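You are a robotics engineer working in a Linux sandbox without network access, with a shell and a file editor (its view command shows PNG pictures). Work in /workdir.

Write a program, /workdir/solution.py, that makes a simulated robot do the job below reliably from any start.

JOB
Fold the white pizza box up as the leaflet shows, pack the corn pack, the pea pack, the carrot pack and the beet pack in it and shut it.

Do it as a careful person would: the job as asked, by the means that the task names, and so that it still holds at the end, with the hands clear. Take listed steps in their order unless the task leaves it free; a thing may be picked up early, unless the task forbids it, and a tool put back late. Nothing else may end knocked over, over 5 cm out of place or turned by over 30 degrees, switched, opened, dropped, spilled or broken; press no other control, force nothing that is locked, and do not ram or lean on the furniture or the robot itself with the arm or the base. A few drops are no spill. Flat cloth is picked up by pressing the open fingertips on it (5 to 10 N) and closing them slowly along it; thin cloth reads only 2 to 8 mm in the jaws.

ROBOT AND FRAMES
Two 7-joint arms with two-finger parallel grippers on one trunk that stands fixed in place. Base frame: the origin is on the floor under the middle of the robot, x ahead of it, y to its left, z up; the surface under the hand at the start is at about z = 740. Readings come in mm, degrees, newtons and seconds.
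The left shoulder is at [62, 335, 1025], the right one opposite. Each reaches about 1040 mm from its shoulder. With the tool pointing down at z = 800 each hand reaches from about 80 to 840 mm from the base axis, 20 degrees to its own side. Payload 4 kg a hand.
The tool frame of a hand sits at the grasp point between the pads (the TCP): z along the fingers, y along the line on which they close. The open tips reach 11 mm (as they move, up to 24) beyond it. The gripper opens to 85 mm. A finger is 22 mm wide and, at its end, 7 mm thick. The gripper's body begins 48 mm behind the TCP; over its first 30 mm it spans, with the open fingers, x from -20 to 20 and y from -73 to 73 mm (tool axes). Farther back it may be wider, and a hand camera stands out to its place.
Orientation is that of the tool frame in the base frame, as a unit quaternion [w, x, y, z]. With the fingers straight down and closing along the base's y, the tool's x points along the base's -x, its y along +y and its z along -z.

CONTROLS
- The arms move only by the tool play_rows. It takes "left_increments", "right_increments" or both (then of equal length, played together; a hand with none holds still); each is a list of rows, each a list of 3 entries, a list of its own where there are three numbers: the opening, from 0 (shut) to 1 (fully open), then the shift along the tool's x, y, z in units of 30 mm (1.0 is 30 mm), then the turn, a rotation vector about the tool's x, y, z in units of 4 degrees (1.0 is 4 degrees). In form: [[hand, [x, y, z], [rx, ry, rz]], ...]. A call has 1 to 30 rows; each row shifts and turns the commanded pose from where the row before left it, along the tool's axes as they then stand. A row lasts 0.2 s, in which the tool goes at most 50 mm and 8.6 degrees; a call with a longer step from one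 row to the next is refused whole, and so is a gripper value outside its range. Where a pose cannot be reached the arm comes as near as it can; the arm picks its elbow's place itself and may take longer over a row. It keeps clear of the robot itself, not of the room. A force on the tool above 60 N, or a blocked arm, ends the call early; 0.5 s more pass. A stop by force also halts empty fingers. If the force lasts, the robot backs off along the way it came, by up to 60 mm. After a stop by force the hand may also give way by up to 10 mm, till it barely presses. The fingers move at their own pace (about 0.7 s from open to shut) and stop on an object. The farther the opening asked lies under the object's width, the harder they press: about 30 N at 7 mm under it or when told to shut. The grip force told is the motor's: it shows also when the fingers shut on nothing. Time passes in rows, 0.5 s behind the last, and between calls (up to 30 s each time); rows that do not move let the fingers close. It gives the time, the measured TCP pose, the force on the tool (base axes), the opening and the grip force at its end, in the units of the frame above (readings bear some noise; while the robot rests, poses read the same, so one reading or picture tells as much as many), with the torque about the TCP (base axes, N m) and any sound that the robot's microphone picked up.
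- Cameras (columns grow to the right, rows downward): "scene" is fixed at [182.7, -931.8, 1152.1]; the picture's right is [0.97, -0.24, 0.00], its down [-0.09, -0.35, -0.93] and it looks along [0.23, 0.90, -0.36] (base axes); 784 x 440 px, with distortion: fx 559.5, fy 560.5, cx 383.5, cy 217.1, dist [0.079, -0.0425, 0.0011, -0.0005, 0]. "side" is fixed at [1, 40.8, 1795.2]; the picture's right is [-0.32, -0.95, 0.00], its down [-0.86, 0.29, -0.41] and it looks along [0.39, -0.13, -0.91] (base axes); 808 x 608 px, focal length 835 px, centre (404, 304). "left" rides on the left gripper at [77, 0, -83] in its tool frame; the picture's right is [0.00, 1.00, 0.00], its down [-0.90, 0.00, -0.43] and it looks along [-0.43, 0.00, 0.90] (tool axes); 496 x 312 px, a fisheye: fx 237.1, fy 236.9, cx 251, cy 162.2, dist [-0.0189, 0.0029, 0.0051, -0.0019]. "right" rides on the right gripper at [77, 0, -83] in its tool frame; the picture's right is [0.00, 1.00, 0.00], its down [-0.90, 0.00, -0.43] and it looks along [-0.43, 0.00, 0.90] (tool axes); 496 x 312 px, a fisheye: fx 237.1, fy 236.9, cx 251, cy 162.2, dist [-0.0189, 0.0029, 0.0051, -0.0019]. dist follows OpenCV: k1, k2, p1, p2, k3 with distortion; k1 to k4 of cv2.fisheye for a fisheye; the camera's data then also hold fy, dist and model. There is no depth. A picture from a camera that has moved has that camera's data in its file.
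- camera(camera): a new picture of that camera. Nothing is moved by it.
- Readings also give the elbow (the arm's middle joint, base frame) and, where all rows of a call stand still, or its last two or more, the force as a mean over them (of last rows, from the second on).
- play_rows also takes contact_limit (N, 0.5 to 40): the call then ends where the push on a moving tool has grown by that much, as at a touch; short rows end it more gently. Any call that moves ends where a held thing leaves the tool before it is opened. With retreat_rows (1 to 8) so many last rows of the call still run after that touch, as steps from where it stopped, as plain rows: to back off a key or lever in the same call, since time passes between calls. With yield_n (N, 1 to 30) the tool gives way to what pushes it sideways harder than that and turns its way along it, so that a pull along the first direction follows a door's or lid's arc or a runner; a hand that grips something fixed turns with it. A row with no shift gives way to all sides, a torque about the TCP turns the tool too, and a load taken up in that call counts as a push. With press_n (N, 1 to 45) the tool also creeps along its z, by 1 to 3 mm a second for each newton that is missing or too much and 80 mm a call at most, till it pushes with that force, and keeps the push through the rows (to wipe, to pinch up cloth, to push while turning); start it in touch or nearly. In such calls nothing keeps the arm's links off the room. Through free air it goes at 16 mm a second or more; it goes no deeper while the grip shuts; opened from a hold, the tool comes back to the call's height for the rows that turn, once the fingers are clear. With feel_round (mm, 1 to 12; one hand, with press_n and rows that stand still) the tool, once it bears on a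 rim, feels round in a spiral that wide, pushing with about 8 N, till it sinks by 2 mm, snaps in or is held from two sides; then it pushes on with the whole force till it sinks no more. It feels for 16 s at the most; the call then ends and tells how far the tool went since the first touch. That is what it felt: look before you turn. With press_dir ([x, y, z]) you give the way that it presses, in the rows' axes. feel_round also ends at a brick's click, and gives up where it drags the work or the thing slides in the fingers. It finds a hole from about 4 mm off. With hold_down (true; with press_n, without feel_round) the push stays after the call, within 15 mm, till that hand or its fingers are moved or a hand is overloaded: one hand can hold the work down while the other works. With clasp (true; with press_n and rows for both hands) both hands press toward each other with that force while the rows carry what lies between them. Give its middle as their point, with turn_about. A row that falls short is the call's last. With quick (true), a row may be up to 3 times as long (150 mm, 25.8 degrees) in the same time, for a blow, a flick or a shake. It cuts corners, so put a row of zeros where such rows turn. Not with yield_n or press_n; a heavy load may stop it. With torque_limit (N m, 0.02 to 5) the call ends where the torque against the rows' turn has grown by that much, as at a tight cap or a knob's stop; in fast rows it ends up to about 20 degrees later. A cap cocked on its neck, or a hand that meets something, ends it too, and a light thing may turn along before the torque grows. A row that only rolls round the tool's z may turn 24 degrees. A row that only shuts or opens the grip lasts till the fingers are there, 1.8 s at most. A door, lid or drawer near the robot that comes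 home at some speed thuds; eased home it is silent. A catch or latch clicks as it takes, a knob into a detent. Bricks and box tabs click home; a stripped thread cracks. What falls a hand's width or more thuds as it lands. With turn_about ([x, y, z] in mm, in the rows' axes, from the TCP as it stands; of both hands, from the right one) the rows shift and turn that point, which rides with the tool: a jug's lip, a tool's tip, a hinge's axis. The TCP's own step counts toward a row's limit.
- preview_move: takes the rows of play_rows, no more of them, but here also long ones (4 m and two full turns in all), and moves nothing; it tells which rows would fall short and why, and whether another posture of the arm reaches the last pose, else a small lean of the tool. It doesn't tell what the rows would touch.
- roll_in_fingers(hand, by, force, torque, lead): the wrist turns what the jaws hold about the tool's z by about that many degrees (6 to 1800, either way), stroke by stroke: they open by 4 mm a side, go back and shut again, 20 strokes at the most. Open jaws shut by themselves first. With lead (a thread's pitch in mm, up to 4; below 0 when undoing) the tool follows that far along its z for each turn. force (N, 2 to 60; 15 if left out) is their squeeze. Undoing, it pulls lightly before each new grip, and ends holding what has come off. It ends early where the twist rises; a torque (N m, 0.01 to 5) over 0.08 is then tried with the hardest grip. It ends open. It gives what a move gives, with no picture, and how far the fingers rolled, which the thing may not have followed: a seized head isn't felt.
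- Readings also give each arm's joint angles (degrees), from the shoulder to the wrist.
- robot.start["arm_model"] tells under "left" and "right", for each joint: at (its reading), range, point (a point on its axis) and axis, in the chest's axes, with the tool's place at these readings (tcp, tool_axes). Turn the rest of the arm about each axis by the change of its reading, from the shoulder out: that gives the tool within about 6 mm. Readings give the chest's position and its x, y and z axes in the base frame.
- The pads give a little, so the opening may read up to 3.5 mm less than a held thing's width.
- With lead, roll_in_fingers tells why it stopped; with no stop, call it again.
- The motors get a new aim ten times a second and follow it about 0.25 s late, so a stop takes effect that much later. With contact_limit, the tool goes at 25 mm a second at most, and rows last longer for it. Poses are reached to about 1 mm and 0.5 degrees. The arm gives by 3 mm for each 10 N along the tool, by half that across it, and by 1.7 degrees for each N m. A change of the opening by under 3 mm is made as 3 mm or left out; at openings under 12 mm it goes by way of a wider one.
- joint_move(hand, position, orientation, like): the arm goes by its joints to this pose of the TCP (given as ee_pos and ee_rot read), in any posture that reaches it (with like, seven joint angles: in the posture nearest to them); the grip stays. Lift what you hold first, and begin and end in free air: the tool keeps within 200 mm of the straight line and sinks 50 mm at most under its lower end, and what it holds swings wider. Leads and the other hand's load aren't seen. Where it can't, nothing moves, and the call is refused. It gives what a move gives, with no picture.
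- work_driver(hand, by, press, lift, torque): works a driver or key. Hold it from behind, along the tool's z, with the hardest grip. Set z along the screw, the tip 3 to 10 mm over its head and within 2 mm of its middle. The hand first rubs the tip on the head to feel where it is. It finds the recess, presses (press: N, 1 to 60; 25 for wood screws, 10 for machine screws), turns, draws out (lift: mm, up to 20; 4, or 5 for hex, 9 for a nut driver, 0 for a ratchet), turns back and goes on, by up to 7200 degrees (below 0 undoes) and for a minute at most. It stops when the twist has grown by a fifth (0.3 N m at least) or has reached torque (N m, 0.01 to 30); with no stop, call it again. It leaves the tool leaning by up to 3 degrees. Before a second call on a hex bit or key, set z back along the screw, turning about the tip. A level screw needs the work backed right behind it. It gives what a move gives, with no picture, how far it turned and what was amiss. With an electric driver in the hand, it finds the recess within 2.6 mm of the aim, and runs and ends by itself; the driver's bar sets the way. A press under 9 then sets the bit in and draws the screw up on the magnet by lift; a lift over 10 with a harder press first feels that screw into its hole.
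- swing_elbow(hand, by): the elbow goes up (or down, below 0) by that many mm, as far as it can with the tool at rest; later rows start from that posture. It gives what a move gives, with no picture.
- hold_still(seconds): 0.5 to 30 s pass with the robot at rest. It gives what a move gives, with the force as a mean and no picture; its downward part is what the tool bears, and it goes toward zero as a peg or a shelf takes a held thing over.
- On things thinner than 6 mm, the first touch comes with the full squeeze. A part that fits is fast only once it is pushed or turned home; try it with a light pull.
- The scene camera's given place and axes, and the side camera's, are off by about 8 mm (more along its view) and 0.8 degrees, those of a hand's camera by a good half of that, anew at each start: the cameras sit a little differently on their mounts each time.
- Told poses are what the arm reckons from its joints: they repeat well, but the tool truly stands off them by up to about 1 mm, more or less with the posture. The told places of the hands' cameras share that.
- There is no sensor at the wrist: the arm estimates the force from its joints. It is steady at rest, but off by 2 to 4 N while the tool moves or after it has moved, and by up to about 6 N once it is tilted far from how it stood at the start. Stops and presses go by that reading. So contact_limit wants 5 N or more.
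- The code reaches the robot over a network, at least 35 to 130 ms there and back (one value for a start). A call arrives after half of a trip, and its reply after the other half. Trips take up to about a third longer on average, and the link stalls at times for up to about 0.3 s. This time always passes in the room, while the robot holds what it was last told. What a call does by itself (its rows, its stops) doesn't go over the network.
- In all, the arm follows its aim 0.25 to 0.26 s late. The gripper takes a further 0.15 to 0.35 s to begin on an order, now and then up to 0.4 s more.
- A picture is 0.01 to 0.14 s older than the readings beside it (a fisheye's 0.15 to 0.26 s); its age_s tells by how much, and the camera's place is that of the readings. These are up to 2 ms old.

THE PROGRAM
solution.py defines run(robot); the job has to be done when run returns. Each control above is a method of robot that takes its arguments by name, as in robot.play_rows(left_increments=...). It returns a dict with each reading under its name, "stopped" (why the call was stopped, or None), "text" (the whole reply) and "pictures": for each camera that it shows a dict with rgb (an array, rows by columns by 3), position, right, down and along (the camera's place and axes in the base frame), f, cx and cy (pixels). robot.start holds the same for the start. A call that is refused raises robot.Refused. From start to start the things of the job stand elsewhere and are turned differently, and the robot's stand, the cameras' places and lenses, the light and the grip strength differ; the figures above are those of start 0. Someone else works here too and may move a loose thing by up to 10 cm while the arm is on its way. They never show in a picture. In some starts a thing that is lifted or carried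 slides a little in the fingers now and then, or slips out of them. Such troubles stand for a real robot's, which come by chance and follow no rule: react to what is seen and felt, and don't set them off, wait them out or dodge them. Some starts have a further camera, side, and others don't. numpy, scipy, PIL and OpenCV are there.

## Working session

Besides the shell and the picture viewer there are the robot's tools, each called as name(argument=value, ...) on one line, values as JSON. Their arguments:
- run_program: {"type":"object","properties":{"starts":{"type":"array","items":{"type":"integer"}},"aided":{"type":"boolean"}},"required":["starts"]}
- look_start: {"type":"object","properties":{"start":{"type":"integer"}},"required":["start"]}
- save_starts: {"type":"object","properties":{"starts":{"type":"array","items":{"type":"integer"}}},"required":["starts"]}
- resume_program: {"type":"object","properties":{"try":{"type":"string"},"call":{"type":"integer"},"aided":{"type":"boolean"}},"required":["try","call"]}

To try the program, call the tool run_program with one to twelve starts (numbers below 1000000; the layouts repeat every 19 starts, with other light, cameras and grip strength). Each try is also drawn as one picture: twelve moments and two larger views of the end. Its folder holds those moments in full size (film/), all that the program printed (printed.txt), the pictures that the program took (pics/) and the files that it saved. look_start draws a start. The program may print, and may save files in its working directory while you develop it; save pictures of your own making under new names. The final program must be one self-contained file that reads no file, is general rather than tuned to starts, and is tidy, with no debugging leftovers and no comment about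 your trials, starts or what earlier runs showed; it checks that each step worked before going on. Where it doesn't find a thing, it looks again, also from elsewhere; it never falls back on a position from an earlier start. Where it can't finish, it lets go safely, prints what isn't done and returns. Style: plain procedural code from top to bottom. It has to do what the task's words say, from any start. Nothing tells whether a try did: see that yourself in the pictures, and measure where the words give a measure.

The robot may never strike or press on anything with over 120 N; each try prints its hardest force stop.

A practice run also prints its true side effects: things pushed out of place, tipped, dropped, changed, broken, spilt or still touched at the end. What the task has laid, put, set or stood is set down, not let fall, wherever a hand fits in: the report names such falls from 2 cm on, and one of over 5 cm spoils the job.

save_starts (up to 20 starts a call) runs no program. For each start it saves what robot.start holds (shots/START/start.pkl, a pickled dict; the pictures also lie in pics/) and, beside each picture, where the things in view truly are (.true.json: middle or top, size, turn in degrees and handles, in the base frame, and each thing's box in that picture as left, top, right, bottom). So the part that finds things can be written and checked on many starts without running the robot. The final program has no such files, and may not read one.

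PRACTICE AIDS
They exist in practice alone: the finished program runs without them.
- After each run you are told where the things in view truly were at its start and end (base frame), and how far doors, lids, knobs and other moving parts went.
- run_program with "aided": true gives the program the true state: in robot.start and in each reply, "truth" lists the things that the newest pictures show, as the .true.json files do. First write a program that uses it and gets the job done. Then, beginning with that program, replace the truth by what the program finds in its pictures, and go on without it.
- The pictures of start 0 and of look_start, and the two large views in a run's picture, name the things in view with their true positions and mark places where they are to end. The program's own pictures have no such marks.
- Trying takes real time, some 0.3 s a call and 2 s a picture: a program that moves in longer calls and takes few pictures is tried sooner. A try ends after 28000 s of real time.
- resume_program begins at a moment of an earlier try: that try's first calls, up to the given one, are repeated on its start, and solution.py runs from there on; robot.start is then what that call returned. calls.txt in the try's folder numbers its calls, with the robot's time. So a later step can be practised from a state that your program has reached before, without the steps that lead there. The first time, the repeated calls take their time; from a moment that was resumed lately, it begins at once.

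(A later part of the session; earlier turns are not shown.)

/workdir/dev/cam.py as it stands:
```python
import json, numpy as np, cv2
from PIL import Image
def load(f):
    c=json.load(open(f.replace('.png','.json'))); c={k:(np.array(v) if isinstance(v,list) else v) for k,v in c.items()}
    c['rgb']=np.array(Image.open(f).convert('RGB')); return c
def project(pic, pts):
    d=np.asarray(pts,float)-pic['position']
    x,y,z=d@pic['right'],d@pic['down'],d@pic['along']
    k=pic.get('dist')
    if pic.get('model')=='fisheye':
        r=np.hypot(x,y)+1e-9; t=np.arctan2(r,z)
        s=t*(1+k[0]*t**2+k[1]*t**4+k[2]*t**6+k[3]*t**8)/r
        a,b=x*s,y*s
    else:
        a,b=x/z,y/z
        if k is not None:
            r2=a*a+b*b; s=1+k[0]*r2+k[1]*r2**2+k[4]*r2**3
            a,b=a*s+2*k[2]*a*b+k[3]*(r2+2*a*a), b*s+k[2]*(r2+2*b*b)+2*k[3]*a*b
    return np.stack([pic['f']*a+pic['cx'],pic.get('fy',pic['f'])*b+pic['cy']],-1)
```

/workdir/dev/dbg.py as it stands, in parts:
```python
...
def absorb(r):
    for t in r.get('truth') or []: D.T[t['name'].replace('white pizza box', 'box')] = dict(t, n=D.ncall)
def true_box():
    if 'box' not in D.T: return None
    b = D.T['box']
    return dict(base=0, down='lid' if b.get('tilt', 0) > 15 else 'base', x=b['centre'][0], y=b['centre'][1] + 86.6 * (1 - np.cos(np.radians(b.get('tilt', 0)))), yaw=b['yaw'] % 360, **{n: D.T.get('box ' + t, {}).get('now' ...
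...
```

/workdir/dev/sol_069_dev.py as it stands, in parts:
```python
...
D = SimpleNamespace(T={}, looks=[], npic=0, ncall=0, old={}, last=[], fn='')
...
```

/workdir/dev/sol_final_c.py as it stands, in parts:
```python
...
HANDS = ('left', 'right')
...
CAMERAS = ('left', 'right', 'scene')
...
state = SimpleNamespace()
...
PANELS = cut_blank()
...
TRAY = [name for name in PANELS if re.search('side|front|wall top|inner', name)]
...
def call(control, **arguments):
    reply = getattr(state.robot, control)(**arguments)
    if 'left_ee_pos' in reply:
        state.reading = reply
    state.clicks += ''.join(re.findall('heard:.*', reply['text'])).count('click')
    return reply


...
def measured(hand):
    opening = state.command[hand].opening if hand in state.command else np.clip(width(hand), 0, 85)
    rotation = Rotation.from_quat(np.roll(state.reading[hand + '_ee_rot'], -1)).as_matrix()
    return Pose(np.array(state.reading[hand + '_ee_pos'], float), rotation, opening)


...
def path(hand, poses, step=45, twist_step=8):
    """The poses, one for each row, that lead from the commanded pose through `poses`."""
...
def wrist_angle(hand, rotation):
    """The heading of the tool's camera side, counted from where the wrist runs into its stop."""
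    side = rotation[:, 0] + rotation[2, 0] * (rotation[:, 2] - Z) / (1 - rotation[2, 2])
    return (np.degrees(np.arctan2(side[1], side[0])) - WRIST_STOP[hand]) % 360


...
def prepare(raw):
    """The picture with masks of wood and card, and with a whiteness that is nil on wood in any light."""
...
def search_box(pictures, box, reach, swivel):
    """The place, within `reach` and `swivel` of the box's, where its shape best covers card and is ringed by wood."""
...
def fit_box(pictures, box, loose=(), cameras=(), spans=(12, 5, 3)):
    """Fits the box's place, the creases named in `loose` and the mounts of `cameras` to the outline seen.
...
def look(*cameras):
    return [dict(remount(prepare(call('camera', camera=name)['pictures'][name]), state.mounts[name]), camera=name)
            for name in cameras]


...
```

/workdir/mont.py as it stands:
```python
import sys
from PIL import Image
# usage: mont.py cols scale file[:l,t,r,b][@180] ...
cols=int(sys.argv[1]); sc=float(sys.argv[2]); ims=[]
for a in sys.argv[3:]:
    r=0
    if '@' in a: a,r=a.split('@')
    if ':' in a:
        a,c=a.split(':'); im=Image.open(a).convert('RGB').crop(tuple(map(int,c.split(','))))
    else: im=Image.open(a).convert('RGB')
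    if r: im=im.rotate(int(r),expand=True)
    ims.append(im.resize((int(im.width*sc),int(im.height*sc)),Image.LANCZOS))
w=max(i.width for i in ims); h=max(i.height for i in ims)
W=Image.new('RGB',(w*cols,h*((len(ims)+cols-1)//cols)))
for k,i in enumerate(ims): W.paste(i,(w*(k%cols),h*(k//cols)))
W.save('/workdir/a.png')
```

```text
truly, parts that move: white pizza box left side turns from 90 (shut) to 0 (open) degrees: -0 at the start, -0 to 141.1 on the way, 89.7 at the end; white pizza box left front ear turns from 90 (shut) to 0 (open) degrees: -0 at the start, -13.7 to 157.2 on the way, 89.6 at the end; white pizza box front wall turns from 90 (shut) to 0 (open) degrees: -0 at the start, -0 to 91.6 on the way, 89.4 at the end; white pizza box wall top turns from 90 (shut) to 0 (open) degrees: -0 at the start, -0 to 95.2 on the way, 89.1 at the end; white pizza box left back ear turns from 90 (shut) to 0 (open) degrees: 0 at the start, -13.7 to 158 on the way, 89.4 at the end; white pizza box back wall turns from 90 (shut) to 0 (open) degrees: -0 at the start, -0.8 to 90.6 on the way, 87.6 at the end; white pizza box inner wall turns from 90 (shut) to 0 (open) degrees: -0 at the start, -0 to 120.9 on the way, 90 at the end; white pizza box right side turns from 90 (shut) to 0 (open) degrees: -0 at the start, -0 to 142.7 on the way, 89.7 at the end
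The box is folded, packed and shut.

start 245: the program ran to its end; ended at 870 s after 518 calls; force stops 0; side effects: none; picture: runs/075_start245/film.png
truly, at the start (base frame, mm): white pizza box middle [424.0, -173.0, 741.0], turned 174.0 degrees; corn pack middle [464.0, 269.0, 753.0], turned -152.0 degrees; white pizza box inside top [424.0, -175.0, 743.0], turned 174.0 degrees; pea pack middle [394.0, 236.0, 753.0], turned -157.0 degrees; carrot pack middle [505.0, 182.0, 753.0], turned -159.0 degrees; beet pack middle [434.0, 149.0, 753.0], turned -153.0 degrees; white pizza box left side middle [530.0, -184.0, 741.0], turned to -0.0 degrees (shut 90.0, open 0.0); white pizza box left front ear middle [541.0, -72.0, 741.0], turned to -0.0 degrees (shut 90.0, open 0.0); white pizza box left back ear middle [518.0, -294.0, 741.0], turned to 0.0 degrees (shut 90.0, open 0.0); white pizza box front wall middle [435.0, -62.0, 741.0], turned to -0.0 degrees (shut 90.0, open 0.0); white pizza box back wall middle [413.0, -284.0, 741.0], turned to -0.0 degrees (shut 90.0, open 0.0); white pizza box wall top middle [438.0, -33.0, 741.0], turned to -0.0 degrees (shut 90.0, open 0.0); box folding leaflet middle [765.0, -206.0, 873.0], turned -91.0 degrees; pack tray middle [449.0, 209.0, 745.0], turned -155.0 degrees; white pizza box inner wall middle [441.0, -6.0, 741.0], turned to 0.0 degrees (shut 90.0, open 0.0); white pizza box right side middle [318.0, -162.0, 741.0], turned to -0.0 degrees (shut 90.0, open 0.0)
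truly, at the end (base frame, mm): white pizza box middle [420.0, -43.0, 741.0], turned -180.0 degrees; corn pack middle [389.0, -75.0, 752.0], turned -89.0 degrees; white pizza box inside top [420.0, -44.0, 743.0], turned -180.0 degrees; pea pack middle [457.0, -76.0, 752.0], turned -89.0 degrees; carrot pack middle [388.0, -12.0, 752.0], turned -90.0 degrees; beet pack middle [456.0, -12.0, 752.0], turned -89.0 degrees; white pizza box wall top middle [420.0, 41.0, 792.0], turned to 87.6 degrees (shut 90.0, open 0.0); white pizza box lid middle [420.0, -50.0, 789.0], turned to 94.2 degrees (shut 90.0, open 0.0); white pizza box inner wall middle [420.0, 37.0, 767.0], turned to 91.6 degrees (shut 90.0, open 0.0); white pizza box front wall middle [420.0, 44.0, 767.0], turned to 89.4 degrees (shut 90.0, open 0.0); white pizza box lid flap middle [420.0, 32.0, 766.0], turned to 85.5 degrees (shut 90.0, open 0.0); white pizza box right front ear middle [367.0, 40.0, 767.0], turned to 89.6 degrees (shut 90.0, open 0.0); white pizza box left front ear middle [472.0, 41.0, 767.0], turned to 89.6 degrees (shut 90.0, open 0.0); white pizza box right lid wing middle [345.0, -48.0, 769.0], turned to 95.1 degrees (shut 90.0, open 0.0); white pizza box right side middle [339.0, -43.0, 767.0], turned to 89.8 degrees (shut 90.0, open 0.0); white pizza box left lid wing middle [496.0, -47.0, 769.0], turned to 95.0 degrees (shut 90.0, open 0.0)
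truly, parts that move: white pizza box left side turns from 90 (shut) to 0 (open) degrees: -0 at the start, -0 to 140.8 on the way, 89.7 at the end; white pizza box left front ear turns from 90 (shut) to 0 (open) degrees: -0 at the start, -12.9 to 154.9 on the way, 89.6 at the end; white pizza box left back ear turns from 90 (shut) to 0 (open) degrees: 0 at the start, -12.9 to 156.9 on the way, 89.4 at the end; white pizza box front wall turns from 90 (shut) to 0 (open) degrees: -0 at the start, -0 to 91.8 on the way, 89.4 at the end; white pizza box back wall turns from 90 (shut) to 0 (open) degrees: -0 at the start, -1.6 to 90.6 on the way, 87.6 at the end; white pizza box wall top turns from 90 (shut) to 0 (open) degrees: -0 at the start, -0 to 95.3 on the way, 87.6 at the end; white pizza box inner wall turns from 90 (shut) to 0 (open) degrees: 0 at the start, 0 to 121 on the way, 91.6 at the end; white pizza box right side turns from 90 (shut) to 0 (open) degrees: -0 at the start, -0 to 141 on the way, 89.8 at the end
The box is folded, packed and shut.

start 246: the program ran to its end; ended at 972 s after 581 calls; force stops 0; side effects: none; picture: runs/075_start246/film.png
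truly, at the start (base frame, mm): white pizza box middle [432.0, -138.0, 741.0], turned 166.0 degrees; corn pack middle [500.0, 278.0, 753.0], turned 177.0 degrees; white pizza box inside top [432.0, -140.0, 743.0], turned 166.0 degrees; pea pack middle [423.0, 285.0, 753.0], turned 172.0 degrees; carrot pack middle [491.0, 182.0, 753.0], turned 170.0 degrees; beet pack middle [413.0, 190.0, 753.0], turned 176.0 degrees; pack tray middle [457.0, 234.0, 745.0], turned 174.0 degrees; white pizza box right front ear middle [357.0, -3.0, 741.0], turned to -0.0 degrees (shut 90.0, open 0.0); white pizza box front wall middle [460.0, -30.0, 741.0], turned to -0.0 degrees (shut 90.0, open 0.0); white pizza box wall top middle [467.0, -3.0, 741.0], turned to -0.0 degrees (shut 90.0, open 0.0); white pizza box right side middle [329.0, -112.0, 741.0], turned to 0.0 degrees (shut 90.0, open 0.0); white pizza box inner wall middle [474.0, 24.0, 741.0], turned to 0.0 degrees (shut 90.0, open 0.0); white pizza box left front ear middle [564.0, -56.0, 741.0], turned to -0.0 degrees (shut 90.0, open 0.0); white pizza box right back ear middle [302.0, -220.0, 741.0], turned to 0.0 degrees (shut 90.0, open 0.0); white pizza box left side middle [536.0, -165.0, 741.0], turned to -0.0 degrees (shut 90.0, open 0.0); white pizza box back wall middle [405.0, -247.0, 741.0], turned to -0.0 degrees (shut 90.0, open 0.0)
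truly, at the end (base frame, mm): white pizza box middle [419.0, -40.0, 741.0], turned 180.0 degrees; corn pack middle [383.0, -75.0, 752.0], turned 90.0 degrees; white pizza box inside top [419.0, -42.0, 743.0], turned 180.0 degrees; pea pack middle [452.0, -73.0, 752.0], turned 90.0 degrees; carrot pack middle [383.0, -10.0, 752.0], turned 90.0 degrees; beet pack middle [453.0, -10.0, 752.0], turned 90.0 degrees; white pizza box wall top middle [419.0, 43.0, 792.0], turned to 87.3 degrees (shut 90.0, open 0.0); white pizza box lid middle [419.0, -47.0, 789.0], turned to 94.3 degrees (shut 90.0, open 0.0); white pizza box inner wall middle [419.0, 39.0, 767.0], turned to 91.9 degrees (shut 90.0, open 0.0); white pizza box front wall middle [419.0, 46.0, 767.0], turned to 89.4 degrees (shut 90.0, open 0.0); white pizza box lid flap middle [419.0, 35.0, 765.0], turned to 85.4 degrees (shut 90.0, open 0.0); white pizza box right front ear middle [367.0, 43.0, 767.0], turned to 89.6 degrees (shut 90.0, open 0.0); white pizza box left front ear middle [471.0, 43.0, 767.0], turned to 89.6 degrees (shut 90.0, open 0.0); white pizza box right lid wing middle [344.0, -45.0, 769.0], turned to 95.6 degrees (shut 90.0, open 0.0); white pizza box right side middle [337.0, -40.0, 767.0], turned to 89.8 degrees (shut 90.0, open 0.0); white pizza box left lid wing middle [494.0, -45.0, 769.0], turned to 96.2 degrees (shut 90.0, open 0.0)
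truly, parts that move: white pizza box right front ear turns from 90 (shut) to 0 (open) degrees: -0 at the start, -20.6 to 157.9 on the way, 89.6 at the end; white pizza box front wall turns from 90 (shut) to 0 (open) degrees: -0 at the start, -0 to 91.3 on the way, 89.4 at the end; white pizza box wall top turns from 90 (shut) to 0 (open) degrees: -0 at the start, -0 to 95.3 on the way, 87.3 at the end; white pizza box right side turns from 90 (shut) to 0 (open) degrees: 0 at the start, 0 to 143.5 on the way, 89.8 at the end; white pizza box inner wall turns from 90 (shut) to 0 (open) degrees: 0 at the start, 0 to 120.6 on the way, 91.9 at the end; white pizza box left front ear turns from 90 (shut) to 0 (open) degrees: -0 at the start, -13.4 to 156.8 on the way, 89.6 at the end; white pizza box right back ear turns from 90 (shut) to 0 (open) degrees: 0 at the start, -20.6 to 157.8 on the way, 89.4 at the end; white pizza box left side turns from 90 (shut) to 0 (open) degrees: -0 at the start, -0 to 141 on the way, 89.7 at the end
Setback: the beet pack is not between the fingers
The box is folded, packed and shut.

start 247: the program ran to its end; ended at 897 s after 525 calls; force stops 0; side effects: none; picture: runs/075_start247/film.png
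truly, at the start (base frame, mm): white pizza box middle [387.0, -125.0, 741.0], turned -173.0 degrees; corn pack middle [336.0, 221.0, 753.0], turned -88.0 degrees; white pizza box inside top [387.0, -127.0, 743.0], turned -173.0 degrees; pea pack middle [334.0, 143.0, 753.0], turned -93.0 degrees; carrot pack middle [432.0, 219.0, 753.0], turned -95.0 degrees; beet pack middle [430.0, 141.0, 753.0], turned -89.0 degrees; white pizza box left back ear middle [507.0, -222.0, 741.0], turned to 0.0 degrees (shut 90.0, open 0.0); box folding leaflet middle [701.0, -128.0, 873.0], turned -91.0 degrees; white pizza box left side middle [493.0, -112.0, 741.0], turned to -0.0 degrees (shut 90.0, open 0.0); white pizza box back wall middle [401.0, -236.0, 741.0], turned to -0.0 degrees (shut 90.0, open 0.0); white pizza box left lid wing middle [511.0, -333.0, 741.0], turned to 0.0 degrees (shut 90.0, open 0.0); white pizza box lid middle [415.0, -342.0, 741.0], turned to 0.0 degrees (shut 90.0, open 0.0); white pizza box left front ear middle [478.0, 0.0, 741.0], turned to -0.0 degrees (shut 90.0, open 0.0); white pizza box right back ear middle [295.0, -249.0, 741.0], turned to 0.0 degrees (shut 90.0, open 0.0); white pizza box front wall middle [373.0, -14.0, 741.0], turned to -0.0 degrees (shut 90.0, open 0.0); white pizza box right side middle [281.0, -139.0, 741.0], turned to -0.0 degrees (shut 90.0, open 0.0)
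truly, at the end (base frame, mm): white pizza box middle [422.0, -39.0, 741.0], turned 179.0 degrees; corn pack middle [391.0, -71.0, 752.0], turned -90.0 degrees; white pizza box inside top [422.0, -41.0, 743.0], turned 179.0 degrees; pea pack middle [457.0, -74.0, 752.0], turned -91.0 degrees; carrot pack middle [392.0, -8.0, 752.0], turned -91.0 degrees; beet pack middle [459.0, -10.0, 752.0], turned -91.0 degrees; white pizza box wall top middle [424.0, 45.0, 792.0], turned to 89.1 degrees (shut 90.0, open 0.0); white pizza box lid middle [422.0, -46.0, 789.0], turned to 94.1 degrees (shut 90.0, open 0.0); white pizza box inner wall middle [424.0, 41.0, 767.0], turned to 90.1 degrees (shut 90.0, open 0.0); white pizza box front wall middle [424.0, 48.0, 767.0], turned to 89.4 degrees (shut 90.0, open 0.0); white pizza box lid flap middle [424.0, 36.0, 766.0], turned to 85.6 degrees (shut 90.0, open 0.0); white pizza box right front ear middle [372.0, 46.0, 767.0], turned to 89.6 degrees (shut 90.0, open 0.0); white pizza box left front ear middle [476.0, 44.0, 767.0], turned to 89.6 degrees (shut 90.0, open 0.0); white pizza box right lid wing middle [347.0, -42.0, 770.0], turned to 95.9 degrees (shut 90.0, open 0.0); white pizza box right side middle [341.0, -37.0, 767.0], turned to 89.7 degrees (shut 90.0, open 0.0); white pizza box left lid wing middle [497.0, -45.0, 770.0], turned to 96.2 degrees (shut 90.0, open 0.0)
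truly, parts that move: white pizza box left back ear turns from 90 (shut) to 0 (open) degrees: 0 at the start, -11.9 to 156.7 on the way, 89.4 at the end; white pizza box left side turns from 90 (shut) to 0 (open) degrees: -0 at the start, -0 to 140.3 on the way, 89.7 at the end; white pizza box back wall turns from 90 (shut) to 0 (open) degrees: -0 at the start, -0.8 to 90.5 on the way, 87.6 at the end; white pizza box left lid wing turns from 90 (shut) to 0 (open) degrees: 0 at the start, 0 to 161.8 on the way, 96.2 at the end; white pizza box lid turns from 90 (shut) to 0 (open) degrees: 0 at the start, -1.3 to 94.1 on the way, 94.1 at the end; white pizza box left front ear turns from 90 (shut) to 0 (open) degrees: -0 at the start, -11.9 to 156.8 on the way, 89.6 at the end; white pizza box right back ear turns from 90 (shut) to 0 (open) degrees: 0 at the start, -13 to 156.7 on the way, 89.4 at the end; white pizza box front wall turns from 90 (shut) to 0 (open) degrees: -0 at the start, -0 to 91.9 on the way, 89.4 at the end
The box is folded, packed and shut.

start 248: the program ran to its end; ended at 899 s after 518 calls; force stops 0; side effects: none; picture: runs/075_start248/film.png
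truly, at the start (base frame, mm): white pizza box middle [394.0, -195.0, 741.0], turned 175.0 degrees; corn pack middle [384.0, 171.0, 753.0], turned 55.0 degrees; white pizza box inside top [394.0, -197.0, 743.0], turned 175.0 degrees; pea pack middle [433.0, 232.0, 753.0], turned 50.0 degrees; carrot pack middle [309.0, 230.0, 753.0], turned 48.0 degrees; beet pack middle [358.0, 291.0, 753.0], turned 54.0 degrees; white pizza box inner wall middle [410.0, -28.0, 741.0], turned to 0.0 degrees (shut 90.0, open 0.0); white pizza box wall top middle [407.0, -56.0, 741.0], turned to -0.0 degrees (shut 90.0, open 0.0); white pizza box front wall middle [405.0, -84.0, 741.0], turned to -0.0 degrees (shut 90.0, open 0.0); white pizza box right front ear middle [299.0, -73.0, 741.0], turned to -0.0 degrees (shut 90.0, open 0.0); pack tray middle [371.0, 231.0, 745.0], turned 52.0 degrees; white pizza box left front ear middle [511.0, -93.0, 741.0], turned to -0.0 degrees (shut 90.0, open 0.0); white pizza box right side middle [288.0, -185.0, 741.0], turned to -0.0 degrees (shut 90.0, open 0.0); white pizza box left side middle [500.0, -205.0, 741.0], turned to -0.0 degrees (shut 90.0, open 0.0); white pizza box back wall middle [384.0, -307.0, 741.0], turned to -0.0 degrees (shut 90.0, open 0.0); white pizza box right back ear middle [278.0, -296.0, 741.0], turned to 0.0 degrees (shut 90.0, open 0.0)
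truly, at the end (base frame, mm): white pizza box middle [423.0, -38.0, 741.0], turned 179.0 degrees; corn pack middle [387.0, -72.0, 752.0], turned 90.0 degrees; white pizza box inside top [423.0, -40.0, 743.0], turned 179.0 degrees; pea pack middle [457.0, -73.0, 752.0], turned 90.0 degrees; carrot pack middle [388.0, -8.0, 752.0], turned 89.0 degrees; beet pack middle [457.0, -8.0, 752.0], turned 89.0 degrees; white pizza box wall top middle [424.0, 45.0, 792.0], turned to 89.4 degrees (shut 90.0, open 0.0); white pizza box lid middle [423.0, -45.0, 789.0], turned to 93.9 degrees (shut 90.0, open 0.0); white pizza box inner wall middle [424.0, 41.0, 767.0], turned to 89.8 degrees (shut 90.0, open 0.0); white pizza box front wall middle [424.0, 49.0, 767.0], turned to 89.4 degrees (shut 90.0, open 0.0); white pizza box lid flap middle [424.0, 37.0, 767.0], turned to 85.8 degrees (shut 90.0, open 0.0); white pizza box right front ear middle [372.0, 46.0, 767.0], turned to 89.6 degrees (shut 90.0, open 0.0); white pizza box left front ear middle [477.0, 45.0, 767.0], turned to 89.6 degrees (shut 90.0, open 0.0); white pizza box right lid wing middle [348.0, -42.0, 770.0], turned to 94.6 degrees (shut 90.0, open 0.0); white pizza box right side middle [342.0, -37.0, 767.0], turned to 89.8 degrees (shut 90.0, open 0.0); white pizza box left lid wing middle [498.0, -43.0, 770.0], turned to 96.9 degrees (shut 90.0, open 0.0)
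truly, parts that move: white pizza box inner wall turns from 90 (shut) to 0 (open) degrees: 0 at the start, 0 to 120.1 on the way, 89.8 at the end; white pizza box wall top turns from 90 (shut) to 0 (open) degrees: -0 at the start, -0 to 95.3 on the way, 89.4 at the end; white pizza box front wall turns from 90 (shut) to 0 (open) degrees: -0 at the start, -0 to 91.3 on the way, 89.4 at the end; white pizza box right front ear turns from 90 (shut) to 0 (open) degrees: -0 at the start, -17.5 to 157.2 on the way, 89.6 at the end; white pizza box left front ear turns from 90 (shut) to 0 (open) degrees: -0 at the start, -14.7 to 156 on the way, 89.6 at the end; white pizza box right side turns from 90 (shut) to 0 (open) degrees: -0 at the start, -0 to 142.4 on the way, 89.8 at the end; white pizza box left side turns from 90 (shut) to 0 (open) degrees: -0 at the start, -0 to 141.6 on the way, 89.7 at the end; white pizza box back wall turns from 90 (shut) to 0 (open) degrees: -0 at the start, -1.2 to 90.6 on the way, 87.6 at the end
The box is folded, packed and shut.

start 249: the program ran to its end; ended at 1103 s after 697 calls; force stops 0; side effects: none; picture: runs/075_start249/film.png
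truly, at the start (base frame, mm): white pizza box middle [448.0, -135.0, 741.0], turned 141.0 degrees; corn pack middle [497.0, 144.0, 753.0], turned 98.0 degrees; white pizza box inside top [447.0, -137.0, 743.0], turned 141.0 degrees; pea pack middle [490.0, 222.0, 753.0], turned 93.0 degrees; carrot pack middle [402.0, 136.0, 753.0], turned 91.0 degrees; beet pack middle [395.0, 214.0, 753.0], turned 97.0 degrees; white pizza box back wall middle [378.0, -222.0, 741.0], turned to -0.0 degrees (shut 90.0, open 0.0); white pizza box right side middle [365.0, -68.0, 741.0], turned to 0.0 degrees (shut 90.0, open 0.0); white pizza box left side middle [531.0, -202.0, 741.0], turned to -0.0 degrees (shut 90.0, open 0.0); white pizza box front wall middle [518.0, -48.0, 741.0], turned to -0.0 degrees (shut 90.0, open 0.0); white pizza box right back ear middle [295.0, -155.0, 741.0], turned to 0.0 degrees (shut 90.0, open 0.0); white pizza box left back ear middle [461.0, -289.0, 741.0], turned to 0.0 degrees (shut 90.0, open 0.0); white pizza box wall top middle [536.0, -26.0, 741.0], turned to -0.0 degrees (shut 90.0, open 0.0); pack tray middle [446.0, 179.0, 745.0], turned 95.0 degrees; white pizza box right front ear middle [436.0, 19.0, 741.0], turned to -0.0 degrees (shut 90.0, open 0.0); white pizza box left front ear middle [602.0, -115.0, 741.0], turned to -0.0 degrees (shut 90.0, open 0.0)
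truly, at the end (base frame, mm): white pizza box middle [419.0, -41.0, 741.0], turned -179.0 degrees; corn pack middle [385.0, -74.0, 752.0], turned 90.0 degrees; white pizza box inside top [419.0, -43.0, 743.0], turned -179.0 degrees; pea pack middle [452.0, -75.0, 752.0], turned 91.0 degrees; carrot pack middle [383.0, -11.0, 752.0], turned 91.0 degrees; beet pack middle [452.0, -11.0, 752.0], turned 93.0 degrees; white pizza box wall top middle [418.0, 42.0, 792.0], turned to 87.9 degrees (shut 90.0, open 0.0); white pizza box lid middle [419.0, -48.0, 789.0], turned to 94.3 degrees (shut 90.0, open 0.0); white pizza box inner wall middle [418.0, 38.0, 767.0], turned to 91.3 degrees (shut 90.0, open 0.0); white pizza box front wall middle [418.0, 45.0, 767.0], turned to 89.4 degrees (shut 90.0, open 0.0); white pizza box lid flap middle [418.0, 34.0, 765.0], turned to 85.4 degrees (shut 90.0, open 0.0); white pizza box right front ear middle [366.0, 42.0, 767.0], turned to 89.6 degrees (shut 90.0, open 0.0); white pizza box left front ear middle [471.0, 43.0, 767.0], turned to 89.6 degrees (shut 90.0, open 0.0); white pizza box right side middle [337.0, -42.0, 767.0], turned to 89.7 degrees (shut 90.0, open 0.0); white pizza box left lid wing middle [494.0, -45.0, 769.0], turned to 96.5 degrees (shut 90.0, open 0.0); white pizza box left side middle [501.0, -41.0, 767.0], turned to 89.7 degrees (shut 90.0, open 0.0)
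truly, parts that move: white pizza box back wall turns from 90 (shut) to 0 (open) degrees: -0 at the start, -0.7 to 90.6 on the way, 87.6 at the end; white pizza box right side turns from 90 (shut) to 0 (open) degrees: 0 at the start, 0 to 142.6 on the way, 89.7 at the end; white pizza box left side turns from 90 (shut) to 0 (open) degrees: -0 at the start, -0 to 141.4 on the way, 89.7 at the end; white pizza box front wall turns from 90 (shut) to 0 (open) degrees: -0 at the start, -0 to 91.3 on the way, 89.4 at the end; white pizza box right back ear turns from 90 (shut) to 0 (open) degrees: 0 at the start, -18.1 to 157.7 on the way, 89.4 at the end; white pizza box left back ear turns from 90 (shut) to 0 (open) degrees: 0 at the start, -14.2 to 159 on the way, 89.4 at the end; white pizza box wall top turns from 90 (shut) to 0 (open) degrees: -0 at the start, -0 to 95.2 on the way, 87.9 at the end; white pizza box right front ear turns from 90 (shut) to 0 (open) degrees: -0 at the start, -18.2 to 157.4 on the way, 89.6 at the end
The box is folded, packed and shut.

start 250: the program ran to its end; ended at 887 s after 548 calls; force stops 0; side effects: carrots pack was dropped, not set down; carrot pack was let fall 6 cm into its place; picture: runs/075_start250/film.png
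truly, at the start (base frame, mm): white pizza box middle [442.0, -176.0, 741.0], turned -150.0 degrees; corn pack middle [370.0, 275.0, 753.0], turned -115.0 degrees; white pizza box inside top [442.0, -177.0, 743.0], turned -150.0 degrees; pea pack middle [333.0, 207.0, 753.0], turned -120.0 degrees; carrot pack middle [455.0, 230.0, 753.0], turned -122.0 degrees; beet pack middle [418.0, 161.0, 753.0], turned -116.0 degrees; white pizza box left front ear middle [478.0, -25.0, 741.0], turned to -0.0 degrees (shut 90.0, open 0.0); white pizza box front wall middle [386.0, -79.0, 741.0], turned to -0.0 degrees (shut 90.0, open 0.0); white pizza box wall top middle [372.0, -54.0, 741.0], turned to -0.0 degrees (shut 90.0, open 0.0); white pizza box left side middle [534.0, -123.0, 741.0], turned to -0.0 degrees (shut 90.0, open 0.0); white pizza box inner wall middle [358.0, -30.0, 741.0], turned to 0.0 degrees (shut 90.0, open 0.0); white pizza box right front ear middle [293.0, -131.0, 741.0], turned to -0.0 degrees (shut 90.0, open 0.0); white pizza box right side middle [349.0, -229.0, 741.0], turned to -0.0 degrees (shut 90.0, open 0.0); white pizza box left back ear middle [589.0, -219.0, 741.0], turned to 0.0 degrees (shut 90.0, open 0.0); white pizza box back wall middle [497.0, -273.0, 741.0], turned to -0.0 degrees (shut 90.0, open 0.0); box folding leaflet middle [750.0, -150.0, 873.0], turned -76.0 degrees
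truly, at the end (base frame, mm): white pizza box middle [423.0, -41.0, 741.0], turned 179.0 degrees; corn pack middle [391.0, -71.0, 752.0], turned -90.0 degrees; white pizza box inside top [423.0, -43.0, 743.0], turned 179.0 degrees; pea pack middle [459.0, -72.0, 752.0], turned -91.0 degrees; carrot pack middle [448.0, 205.0, 753.0], turned -111.0 degrees; beet pack middle [424.0, 164.0, 753.0], turned -111.0 degrees; white pizza box lid flap middle [421.0, -288.0, 900.0], turned to 55.2 degrees (shut 90.0, open 0.0); white pizza box right lid wing middle [347.0, -217.0, 844.0], turned to 96.2 degrees (shut 90.0, open 0.0); white pizza box lid middle [422.0, -228.0, 827.0], turned to -0.2 degrees (shut 90.0, open 0.0); pack tray middle [394.0, 218.0, 745.0], turned -118.0 degrees; white pizza box left lid wing middle [496.0, -219.0, 844.0], turned to 97.5 degrees (shut 90.0, open 0.0); white pizza box wall top middle [424.0, 43.0, 792.0], turned to 89.6 degrees (shut 90.0, open 0.0); white pizza box front wall middle [424.0, 46.0, 767.0], turned to 89.4 degrees (shut 90.0, open 0.0); white pizza box left front ear middle [477.0, 42.0, 767.0], turned to 89.6 degrees (shut 90.0, open 0.0); white pizza box inner wall middle [424.0, 39.0, 767.0], turned to 89.6 degrees (shut 90.0, open 0.0); white pizza box right front ear middle [372.0, 43.0, 767.0], turned to 89.6 degrees (shut 90.0, open 0.0)
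truly, parts that move: white pizza box left front ear turns from 90 (shut) to 0 (open) degrees: -0 at the start, -13.7 to 157.3 on the way, 89.6 at the end; white pizza box front wall turns from 90 (shut) to 0 (open) degrees: -0 at the start, -0 to 91.8 on the way, 89.4 at the end; white pizza box wall top turns from 90 (shut) to 0 (open) degrees: -0 at the start, -0 to 95.3 on the way, 89.6 at the end; white pizza box left side turns from 90 (shut) to 0 (open) degrees: -0 at the start, -0 to 141.1 on the way, 89.8 at the end; white pizza box inner wall turns from 90 (shut) to 0 (open) degrees: 0 at the start, 0 to 121.6 on the way, 89.6 at the end; white pizza box right front ear turns from 90 (shut) to 0 (open) degrees: -0 at the start, -14.1 to 156.5 on the way, 89.6 at the end; white pizza box right side turns from 90 (shut) to 0 (open) degrees: -0 at the start, -0 to 141.3 on the way, 89.8 at the end; white pizza box left back ear turns from 90 (shut) to 0 (open) degrees: 0 at the start, -13.7 to 157.4 on the way, 88.4 at the end
Setback: the pea pack has slipped out
Setback: the carrot pack has slipped out
Setback: the carrot pack is not between the fingers
Setback: the carrot pack is not between the fingers
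Setback: the carrot pack is not between the fingers
Giving up: it went wrong again and again. Not done: pack the carrot pack, pack the beet pack, make sure that all packs are in, shut the lid

start 251: the program ran to its end; ended at 897 s after 555 calls; force stops 0; side effects: none; picture: runs/075_start251/film.png
truly, at the start (base frame, mm): white pizza box middle [426.0, -132.0, 741.0], turned -169.0 degrees; corn pack middle [408.0, 160.0, 753.0], turned 21.0 degrees; white pizza box inside top [426.0, -133.0, 743.0], turned -169.0 degrees; pea pack middle [482.0, 185.0, 753.0], turned 16.0 degrees; carrot pack middle [378.0, 252.0, 753.0], turned 14.0 degrees; beet pack middle [452.0, 276.0, 753.0], turned 20.0 degrees; pack tray middle [430.0, 218.0, 745.0], turned 18.0 degrees; white pizza box left side middle [530.0, -112.0, 741.0], turned to -0.0 degrees (shut 90.0, open 0.0); white pizza box back wall middle [447.0, -241.0, 741.0], turned to -0.0 degrees (shut 90.0, open 0.0); white pizza box right side middle [321.0, -152.0, 741.0], turned to 0.0 degrees (shut 90.0, open 0.0); white pizza box front wall middle [405.0, -22.0, 741.0], turned to -0.0 degrees (shut 90.0, open 0.0); white pizza box left back ear middle [551.0, -221.0, 741.0], turned to 0.0 degrees (shut 90.0, open 0.0); white pizza box wall top middle [399.0, 6.0, 741.0], turned to -0.0 degrees (shut 90.0, open 0.0); white pizza box left front ear middle [509.0, -1.0, 741.0], turned to -0.0 degrees (shut 90.0, open 0.0); white pizza box right back ear middle [342.0, -261.0, 741.0], turned to 0.0 degrees (shut 90.0, open 0.0); white pizza box right front ear middle [300.0, -41.0, 741.0], turned to -0.0 degrees (shut 90.0, open 0.0)
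truly, at the end (base frame, mm): white pizza box middle [422.0, -42.0, 741.0], turned -180.0 degrees; corn pack middle [387.0, -75.0, 752.0], turned 90.0 degrees; white pizza box inside top [422.0, -44.0, 743.0], turned -180.0 degrees; pea pack middle [456.0, -76.0, 752.0], turned 91.0 degrees; carrot pack middle [386.0, -12.0, 752.0], turned 90.0 degrees; beet pack middle [455.0, -13.0, 752.0], turned 90.0 degrees; white pizza box wall top middle [422.0, 41.0, 792.0], turned to 87.5 degrees (shut 90.0, open 0.0); white pizza box lid middle [422.0, -49.0, 789.0], turned to 94.2 degrees (shut 90.0, open 0.0); white pizza box inner wall middle [422.0, 38.0, 767.0], turned to 91.6 degrees (shut 90.0, open 0.0); white pizza box front wall middle [422.0, 45.0, 767.0], turned to 89.4 degrees (shut 90.0, open 0.0); white pizza box lid flap middle [422.0, 33.0, 766.0], turned to 85.6 degrees (shut 90.0, open 0.0); white pizza box right front ear middle [369.0, 41.0, 767.0], turned to 89.6 degrees (shut 90.0, open 0.0); white pizza box left front ear middle [474.0, 41.0, 767.0], turned to 89.6 degrees (shut 90.0, open 0.0); white pizza box right lid wing middle [347.0, -47.0, 770.0], turned to 96.3 degrees (shut 90.0, open 0.0); white pizza box right side middle [340.0, -43.0, 767.0], turned to 89.7 degrees (shut 90.0, open 0.0); white pizza box left lid wing middle [497.0, -46.0, 770.0], turned to 97.5 degrees (shut 90.0, open 0.0)
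truly, parts that move: white pizza box left side turns from 90 (shut) to 0 (open) degrees: -0 at the start, -0 to 141.3 on the way, 89.7 at the end; white pizza box back wall turns from 90 (shut) to 0 (open) degrees: -0 at the start, -0.6 to 90.5 on the way, 87.6 at the end; white pizza box right side turns from 90 (shut) to 0 (open) degrees: 0 at the start, 0 to 141.6 on the way, 89.7 at the end; white pizza box front wall turns from 90 (shut) to 0 (open) degrees: -0 at the start, -0 to 91.7 on the way, 89.4 at the end; white pizza box left back ear turns from 90 (shut) to 0 (open) degrees: 0 at the start, -14 to 155.5 on the way, 89.4 at the end; white pizza box wall top turns from 90 (shut) to 0 (open) degrees: -0 at the start, -0 to 95.2 on the way, 87.5 at the end; white pizza box left front ear turns from 90 (shut) to 0 (open) degrees: -0 at the start, -14 to 155.9 on the way, 89.6 at the end; white pizza box right back ear turns from 90 (shut) to 0 (open) degrees: 0 at the start, -14.7 to 158 on the way, 89.4 at the end
The box is folded, packed and shut.

start 252: the program ran to its end; ended at 848 s after 507 calls; force stops 0; side effects: none; picture: runs/075_start252/film.png
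truly, at the start (base frame, mm): white pizza box middle [419.0, -124.0, 741.0], turned -167.0 degrees; corn pack middle [319.0, 223.0, 753.0], turned -2.0 degrees; white pizza box inside top [419.0, -125.0, 743.0], turned -167.0 degrees; pea pack middle [397.0, 216.0, 753.0], turned -7.0 degrees; carrot pack middle [328.0, 319.0, 753.0], turned -9.0 degrees; beet pack middle [406.0, 312.0, 753.0], turned -3.0 degrees; white pizza box front wall middle [394.0, -15.0, 741.0], turned to -0.0 degrees (shut 90.0, open 0.0); white pizza box wall top middle [388.0, 13.0, 741.0], turned to -0.0 degrees (shut 90.0, open 0.0); white pizza box inner wall middle [382.0, 40.0, 741.0], turned to 0.0 degrees (shut 90.0, open 0.0); white pizza box right front ear middle [290.0, -38.0, 741.0], turned to -0.0 degrees (shut 90.0, open 0.0); white pizza box left front ear middle [498.0, 10.0, 741.0], turned to -0.0 degrees (shut 90.0, open 0.0); white pizza box right side middle [315.0, -147.0, 741.0], turned to -0.0 degrees (shut 90.0, open 0.0); white pizza box left side middle [523.0, -100.0, 741.0], turned to -0.0 degrees (shut 90.0, open 0.0); pack tray middle [363.0, 267.0, 745.0], turned -5.0 degrees; white pizza box back wall middle [444.0, -233.0, 741.0], turned to -0.0 degrees (shut 90.0, open 0.0); white pizza box right back ear middle [340.0, -256.0, 741.0], turned to 0.0 degrees (shut 90.0, open 0.0)
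truly, at the end (base frame, mm): white pizza box middle [423.0, -37.0, 741.0], turned 179.0 degrees; corn pack middle [390.0, -69.0, 752.0], turned -90.0 degrees; white pizza box inside top [423.0, -39.0, 743.0], turned 179.0 degrees; pea pack middle [457.0, -70.0, 752.0], turned -90.0 degrees; carrot pack middle [391.0, -6.0, 752.0], turned -91.0 degrees; beet pack middle [459.0, -7.0, 752.0], turned -92.0 degrees; white pizza box wall top middle [424.0, 46.0, 792.0], turned to 89.3 degrees (shut 90.0, open 0.0); white pizza box lid middle [423.0, -45.0, 789.0], turned to 94.3 degrees (shut 90.0, open 0.0); white pizza box inner wall middle [424.0, 42.0, 767.0], turned to 89.9 degrees (shut 90.0, open 0.0); white pizza box front wall middle [424.0, 49.0, 767.0], turned to 89.4 degrees (shut 90.0, open 0.0); white pizza box lid flap middle [424.0, 38.0, 765.0], turned to 85.4 degrees (shut 90.0, open 0.0); white pizza box right front ear middle [372.0, 47.0, 767.0], turned to 89.6 degrees (shut 90.0, open 0.0); white pizza box left front ear middle [476.0, 45.0, 767.0], turned to 89.6 degrees (shut 90.0, open 0.0); white pizza box right lid wing middle [348.0, -41.0, 769.0], turned to 95.6 degrees (shut 90.0, open 0.0); white pizza box right side middle [341.0, -36.0, 767.0], turned to 89.8 degrees (shut 90.0, open 0.0); white pizza box left lid wing middle [498.0, -43.0, 769.0], turned to 97.0 degrees (shut 90.0, open 0.0)
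truly, parts that move: white pizza box front wall turns from 90 (shut) to 0 (open) degrees: -0 at the start, -0 to 91.5 on the way, 89.4 at the end; white pizza box wall top turns from 90 (shut) to 0 (open) degrees: -0 at the start, -0 to 95.3 on the way, 89.3 at the end; white pizza box inner wall turns from 90 (shut) to 0 (open) degrees: 0 at the start, 0 to 121.2 on the way, 89.9 at the end; white pizza box right front ear turns from 90 (shut) to 0 (open) degrees: -0 at the start, -14.1 to 156.9 on the way, 89.6 at the end; white pizza box left front ear turns from 90 (shut) to 0 (open) degrees: -0 at the start, -14.6 to 156.1 on the way, 89.6 at the end; white pizza box right side turns from 90 (shut) to 0 (open) degrees: -0 at the start, -0 to 141.4 on the way, 89.8 at the end; white pizza box left side turns from 90 (shut) to 0 (open) degrees: -0 at the start, -0 to 141.6 on the way, 89.8 at the end; white pizza box back wall turns from 90 (shut) to 0 (open) degrees: -0 at the start, -1.6 to 90.6 on the way, 87.6 at the end
The box is folded, packed and shut.

start 253: the program ran to its end; ended at 888 s after 520 calls; force stops 0; side effects: none; picture: runs/075_start253/film.png
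truly, at the start (base frame, mm): white pizza box middle [337.0, -162.0, 741.0], turned 178.0 degrees; corn pack middle [379.0, 330.0, 753.0], turned -159.0 degrees; white pizza box inside top [337.0, -164.0, 743.0], turned 178.0 degrees; pea pack middle [305.0, 305.0, 753.0], turned -164.0 degrees; carrot pack middle [409.0, 239.0, 753.0], turned -166.0 degrees; beet pack middle [335.0, 214.0, 753.0], turned -160.0 degrees; white pizza box wall top middle [343.0, -22.0, 741.0], turned to -0.0 degrees (shut 90.0, open 0.0); white pizza box front wall middle [342.0, -51.0, 741.0], turned to -0.0 degrees (shut 90.0, open 0.0); white pizza box inner wall middle [344.0, 6.0, 741.0], turned to -0.0 degrees (shut 90.0, open 0.0); white pizza box left front ear middle [448.0, -54.0, 741.0], turned to -0.0 degrees (shut 90.0, open 0.0); white pizza box right front ear middle [235.0, -46.0, 741.0], turned to -0.0 degrees (shut 90.0, open 0.0); white pizza box left side middle [444.0, -167.0, 741.0], turned to -0.0 degrees (shut 90.0, open 0.0); white pizza box right side middle [230.0, -158.0, 741.0], turned to -0.0 degrees (shut 90.0, open 0.0); pack tray middle [357.0, 272.0, 745.0], turned -162.0 degrees; box folding leaflet middle [643.0, -182.0, 873.0], turned -85.0 degrees; white pizza box back wall middle [332.0, -274.0, 741.0], turned to -0.0 degrees (shut 90.0, open 0.0)
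truly, at the end (base frame, mm): white pizza box middle [420.0, -38.0, 741.0], turned 180.0 degrees; corn pack middle [388.0, -71.0, 752.0], turned -90.0 degrees; white pizza box inside top [420.0, -40.0, 743.0], turned 180.0 degrees; pea pack middle [457.0, -72.0, 752.0], turned -89.0 degrees; carrot pack middle [388.0, -9.0, 752.0], turned -90.0 degrees; beet pack middle [457.0, -8.0, 752.0], turned -90.0 degrees; white pizza box wall top middle [420.0, 46.0, 792.0], turned to 87.8 degrees (shut 90.0, open 0.0); white pizza box lid middle [420.0, -45.0, 789.0], turned to 94.0 degrees (shut 90.0, open 0.0); white pizza box inner wall middle [420.0, 42.0, 767.0], turned to 91.4 degrees (shut 90.0, open 0.0); white pizza box front wall middle [420.0, 49.0, 767.0], turned to 89.4 degrees (shut 90.0, open 0.0); white pizza box lid flap middle [420.0, 37.0, 766.0], turned to 85.8 degrees (shut 90.0, open 0.0); white pizza box right front ear middle [368.0, 46.0, 767.0], turned to 89.6 degrees (shut 90.0, open 0.0); white pizza box left front ear middle [473.0, 45.0, 767.0], turned to 89.6 degrees (shut 90.0, open 0.0); white pizza box right lid wing middle [345.0, -42.0, 770.0], turned to 96.0 degrees (shut 90.0, open 0.0); white pizza box right side middle [338.0, -37.0, 767.0], turned to 89.7 degrees (shut 90.0, open 0.0); white pizza box left lid wing middle [495.0, -43.0, 770.0], turned to 97.0 degrees (shut 90.0, open 0.0)
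truly, parts that move: white pizza box wall top turns from 90 (shut) to 0 (open) degrees: -0 at the start, -0 to 95.3 on the way, 87.8 at the end; white pizza box front wall turns from 90 (shut) to 0 (open) degrees: -0 at the start, -0 to 91.3 on the way, 89.4 at the end; white pizza box inner wall turns from 90 (shut) to 0 (open) degrees: -0 at the start, -0 to 120.6 on the way, 91.4 at the end; white pizza box left front ear turns from 90 (shut) to 0 (open) degrees: -0 at the start, -13.6 to 156.4 on the way, 89.6 at the end; white pizza box right front ear turns from 90 (shut) to 0 (open) degrees: -0 at the start, -17.3 to 156.6 on the way, 89.6 at the end; white pizza box left side turns from 90 (shut) to 0 (open) degrees: -0 at the start, -0 to 141.1 on the way, 89.7 at the end; white pizza box right side turns from 90 (shut) to 0 (open) degrees: -0 at the start, -0 to 142.3 on the way, 89.7 at the end; white pizza box back wall turns from 90 (shut) to 0 (open) degrees: -0 at the start, -2.2 to 90.6 on the way, 87.6 at the end
The box is folded, packed and shut.
```

```bash
cd /workdir; cmp solution.py dev/sol_final_c.py && echo same; ls runs/075_start250/pics/*.png | xargs -n1 basename | sort -n | tail -50 | sed 's/.png//; s/_left/L/; s/_right/R/; s/_scene/S/' | tr '\n' ' '; echo; tail -75 runs/075_start250/calls.txt | sed 's/ s play_rows/p/; s/ s camera/C/; s/ s joint_move/J/' | tr '\n' ';'
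```

```text
same
408S 410L 411R 412S 423L 424R 425S 433L 434R 435S 437L 438R 439S 453L 454R 455S 457L 459L 464L 465R 466S 471L 473L 475L 488L 489R 490S 492L 494L 499L 500R 501S 506L 508L 510L 523L 524R 525S 527L 529L 543L 544R 545S 547L 549L 563L 564R 565S 567L 569L 
474 772.8p;475 774.4p;476 775.9p;477 776.0C;478 779.5p;479 779.5C;480 783.2p;481 783.3C;482 785.6p;483 788.2p;484 789.8p;485 791.1p;486 793.3p;487 794.1p;488 797.2p;489 798.4p;490 799.4p;491 800.2J;492 801.8J;493 803.7p;494 803.8C;495 803.8C;496 803.9C;497 806.2p;498 806.3C;499 809.5p;500 809.5C;501 811.8p;502 814.3p;503 815.9p;504 818.2p;505 819.3p;506 820.5p;507 821.3p;508 825.8p;509 827.0p;510 828.0p;511 831.3J;512 832.1J;513 833.3p;514 833.4C;515 833.4C;516 833.5C;517 835.9p;518 836.0C;519 839.2p;520 839.2C;521 841.5p;522 844.1p;523 845.7p;524 848.0p;525 849.2p;526 850.8p;527 851.5p;528 856.1p;529 857.3p;530 858.3p;531 861.6J;532 862.5J;533 863.9p;534 864.0C;535 864.0C;536 864.1C;537 866.4p;538 866.5C;539 869.8p;540 869.8C;541 872.1p;542 874.7p;543 876.3p;544 878.6p;545 879.8p;546 881.4p;547 882.1p;548 886.7p;
```

```bash
cd /workdir && p=runs/075_start250/pics; python3 mont.py 3 0.9 $p/{475,492,494,510,527,529,547,549,569}_left.png
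```

```text
(no output)
```

View /workdir/a.png

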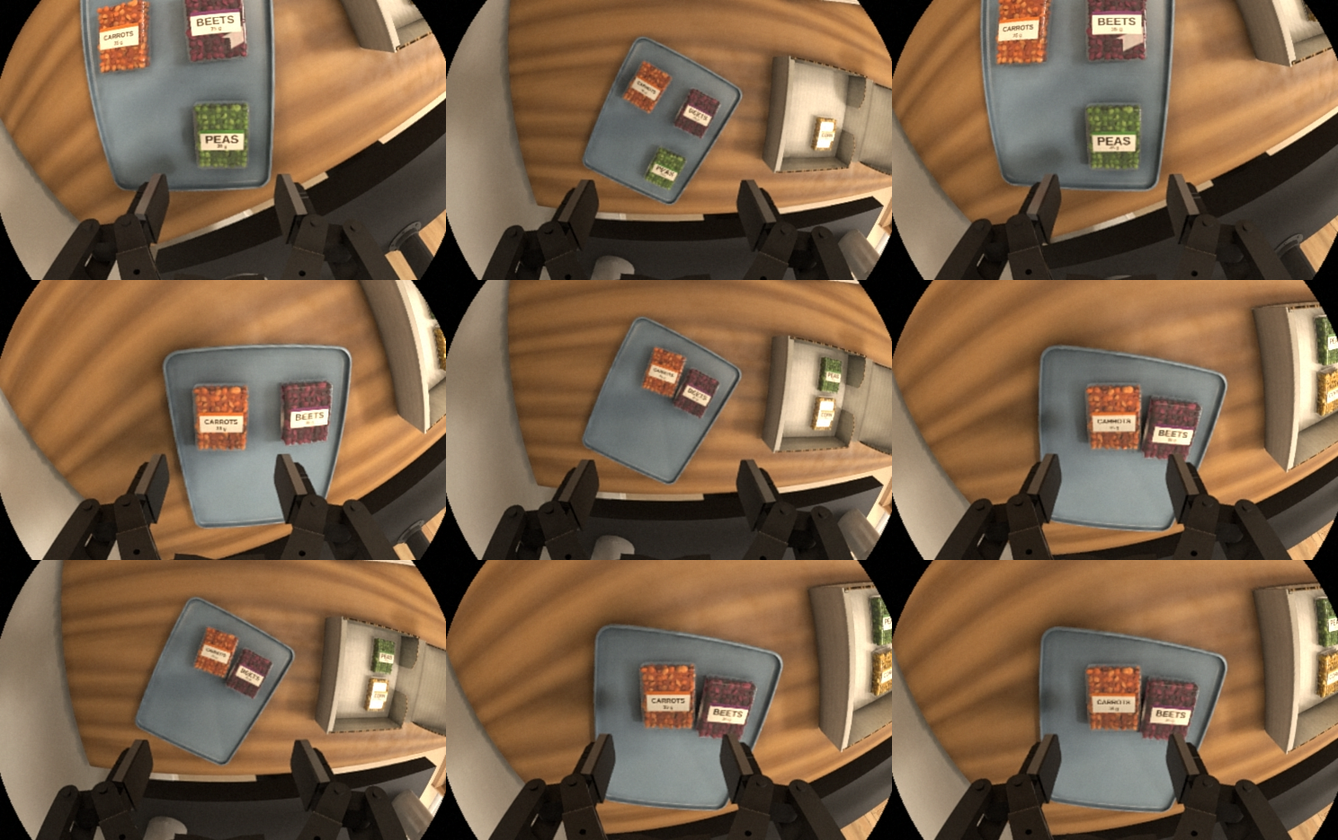

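```bash
cd /workdir && cat > rc <<'E'
#!/usr/bin/env python3
# ./rc RUN CALL 'code' : builds a resume program for a CLEAN run (needs aided): box from truth, mounts refitted offline
import sys,os,subprocess,textwrap
run_,n,code=sys.argv[1],int(sys.argv[2]),sys.argv[3]
exec(open('/workdir/dev/off.py').read())
p=f'/workdir/runs/{run_}/'; cache=f'/tmp/mounts_{run_}.pkl'
if not os.path.exists(cache):
    fs=sorted((f for f in glob.glob(p+'pics/*.png') if '/000_' not in f),key=lambda f:int(f.split('/')[-1].split('_')[0]))[:9]
    P=[dict(prepare(cam.load(f)),camera=f.split('_')[-1][:-4]) for f in fs]
    b=search_box(P[:3],dict.fromkeys(PANELS,0)|dict(x=420,y=-130,yaw=180,down='base'),np.inf,180)
    pickle.dump(fit_box(P,b,cameras=CAMERAS,spans=(20,10,5,3))[1],open(cache,'wb'))
m={k:v.tolist() for k,v in pickle.load(open(cache,'rb')).items()}
open('/workdir/dev/_rs.py','w').write(f'''
def run(robot):
    state.robot, state.reading = robot, robot.start
    D.ncall = {n}; absorb(robot.start)
    state.command, state.clicks, state.locked = {{}}, 2, True
    state.mounts = {{k: np.array(v) for k, v in {m!r}.items()}}
    look(*CAMERAS)
    state.box = true_box() | dict.fromkeys(TRAY + ['near back ear', 'far back ear'], 89.5) | {{'back wall': 41, 'lid': 0, 'flap': 55, 'near wing': 96, 'far wing': 96}}
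    call('hold_still', seconds=0.5)
    state.command = {{h: measured(h) for h in HANDS}}
    state.spot = SPOT = dict(x=420, y=-45, yaw=180)
'''+textwrap.indent(code,'    ')+'\n')
subprocess.run(['/workdir/mk','_rs.py'])
E
chmod +x rc
./rc 075_start250 496 "name = 'carrot pack'
pack = approach_pack(name)
for k in range(3):
    travel({'left': over_pack(pack, 40, 54)}, height=0)
    go('left', over_pack(pack, 5, 54), step=5, contact_limit=8)
    if measured('left').position[2] < over_pack(pack, 14, 54).position[2]:
        print('down', k); break
    press('left', 5)
    for w in (60, 66, 72, 78, 84):
        by = tip_reach(w) - tip_reach(state.command['left'].opening)
        go('left', shifted('left', by * Z)._replace(opening=w), rest=1); look('left'); log(tru())
    go('left', shifted('left', 30 * Z))
let_go()"
```

```text
1374 solution.py
```

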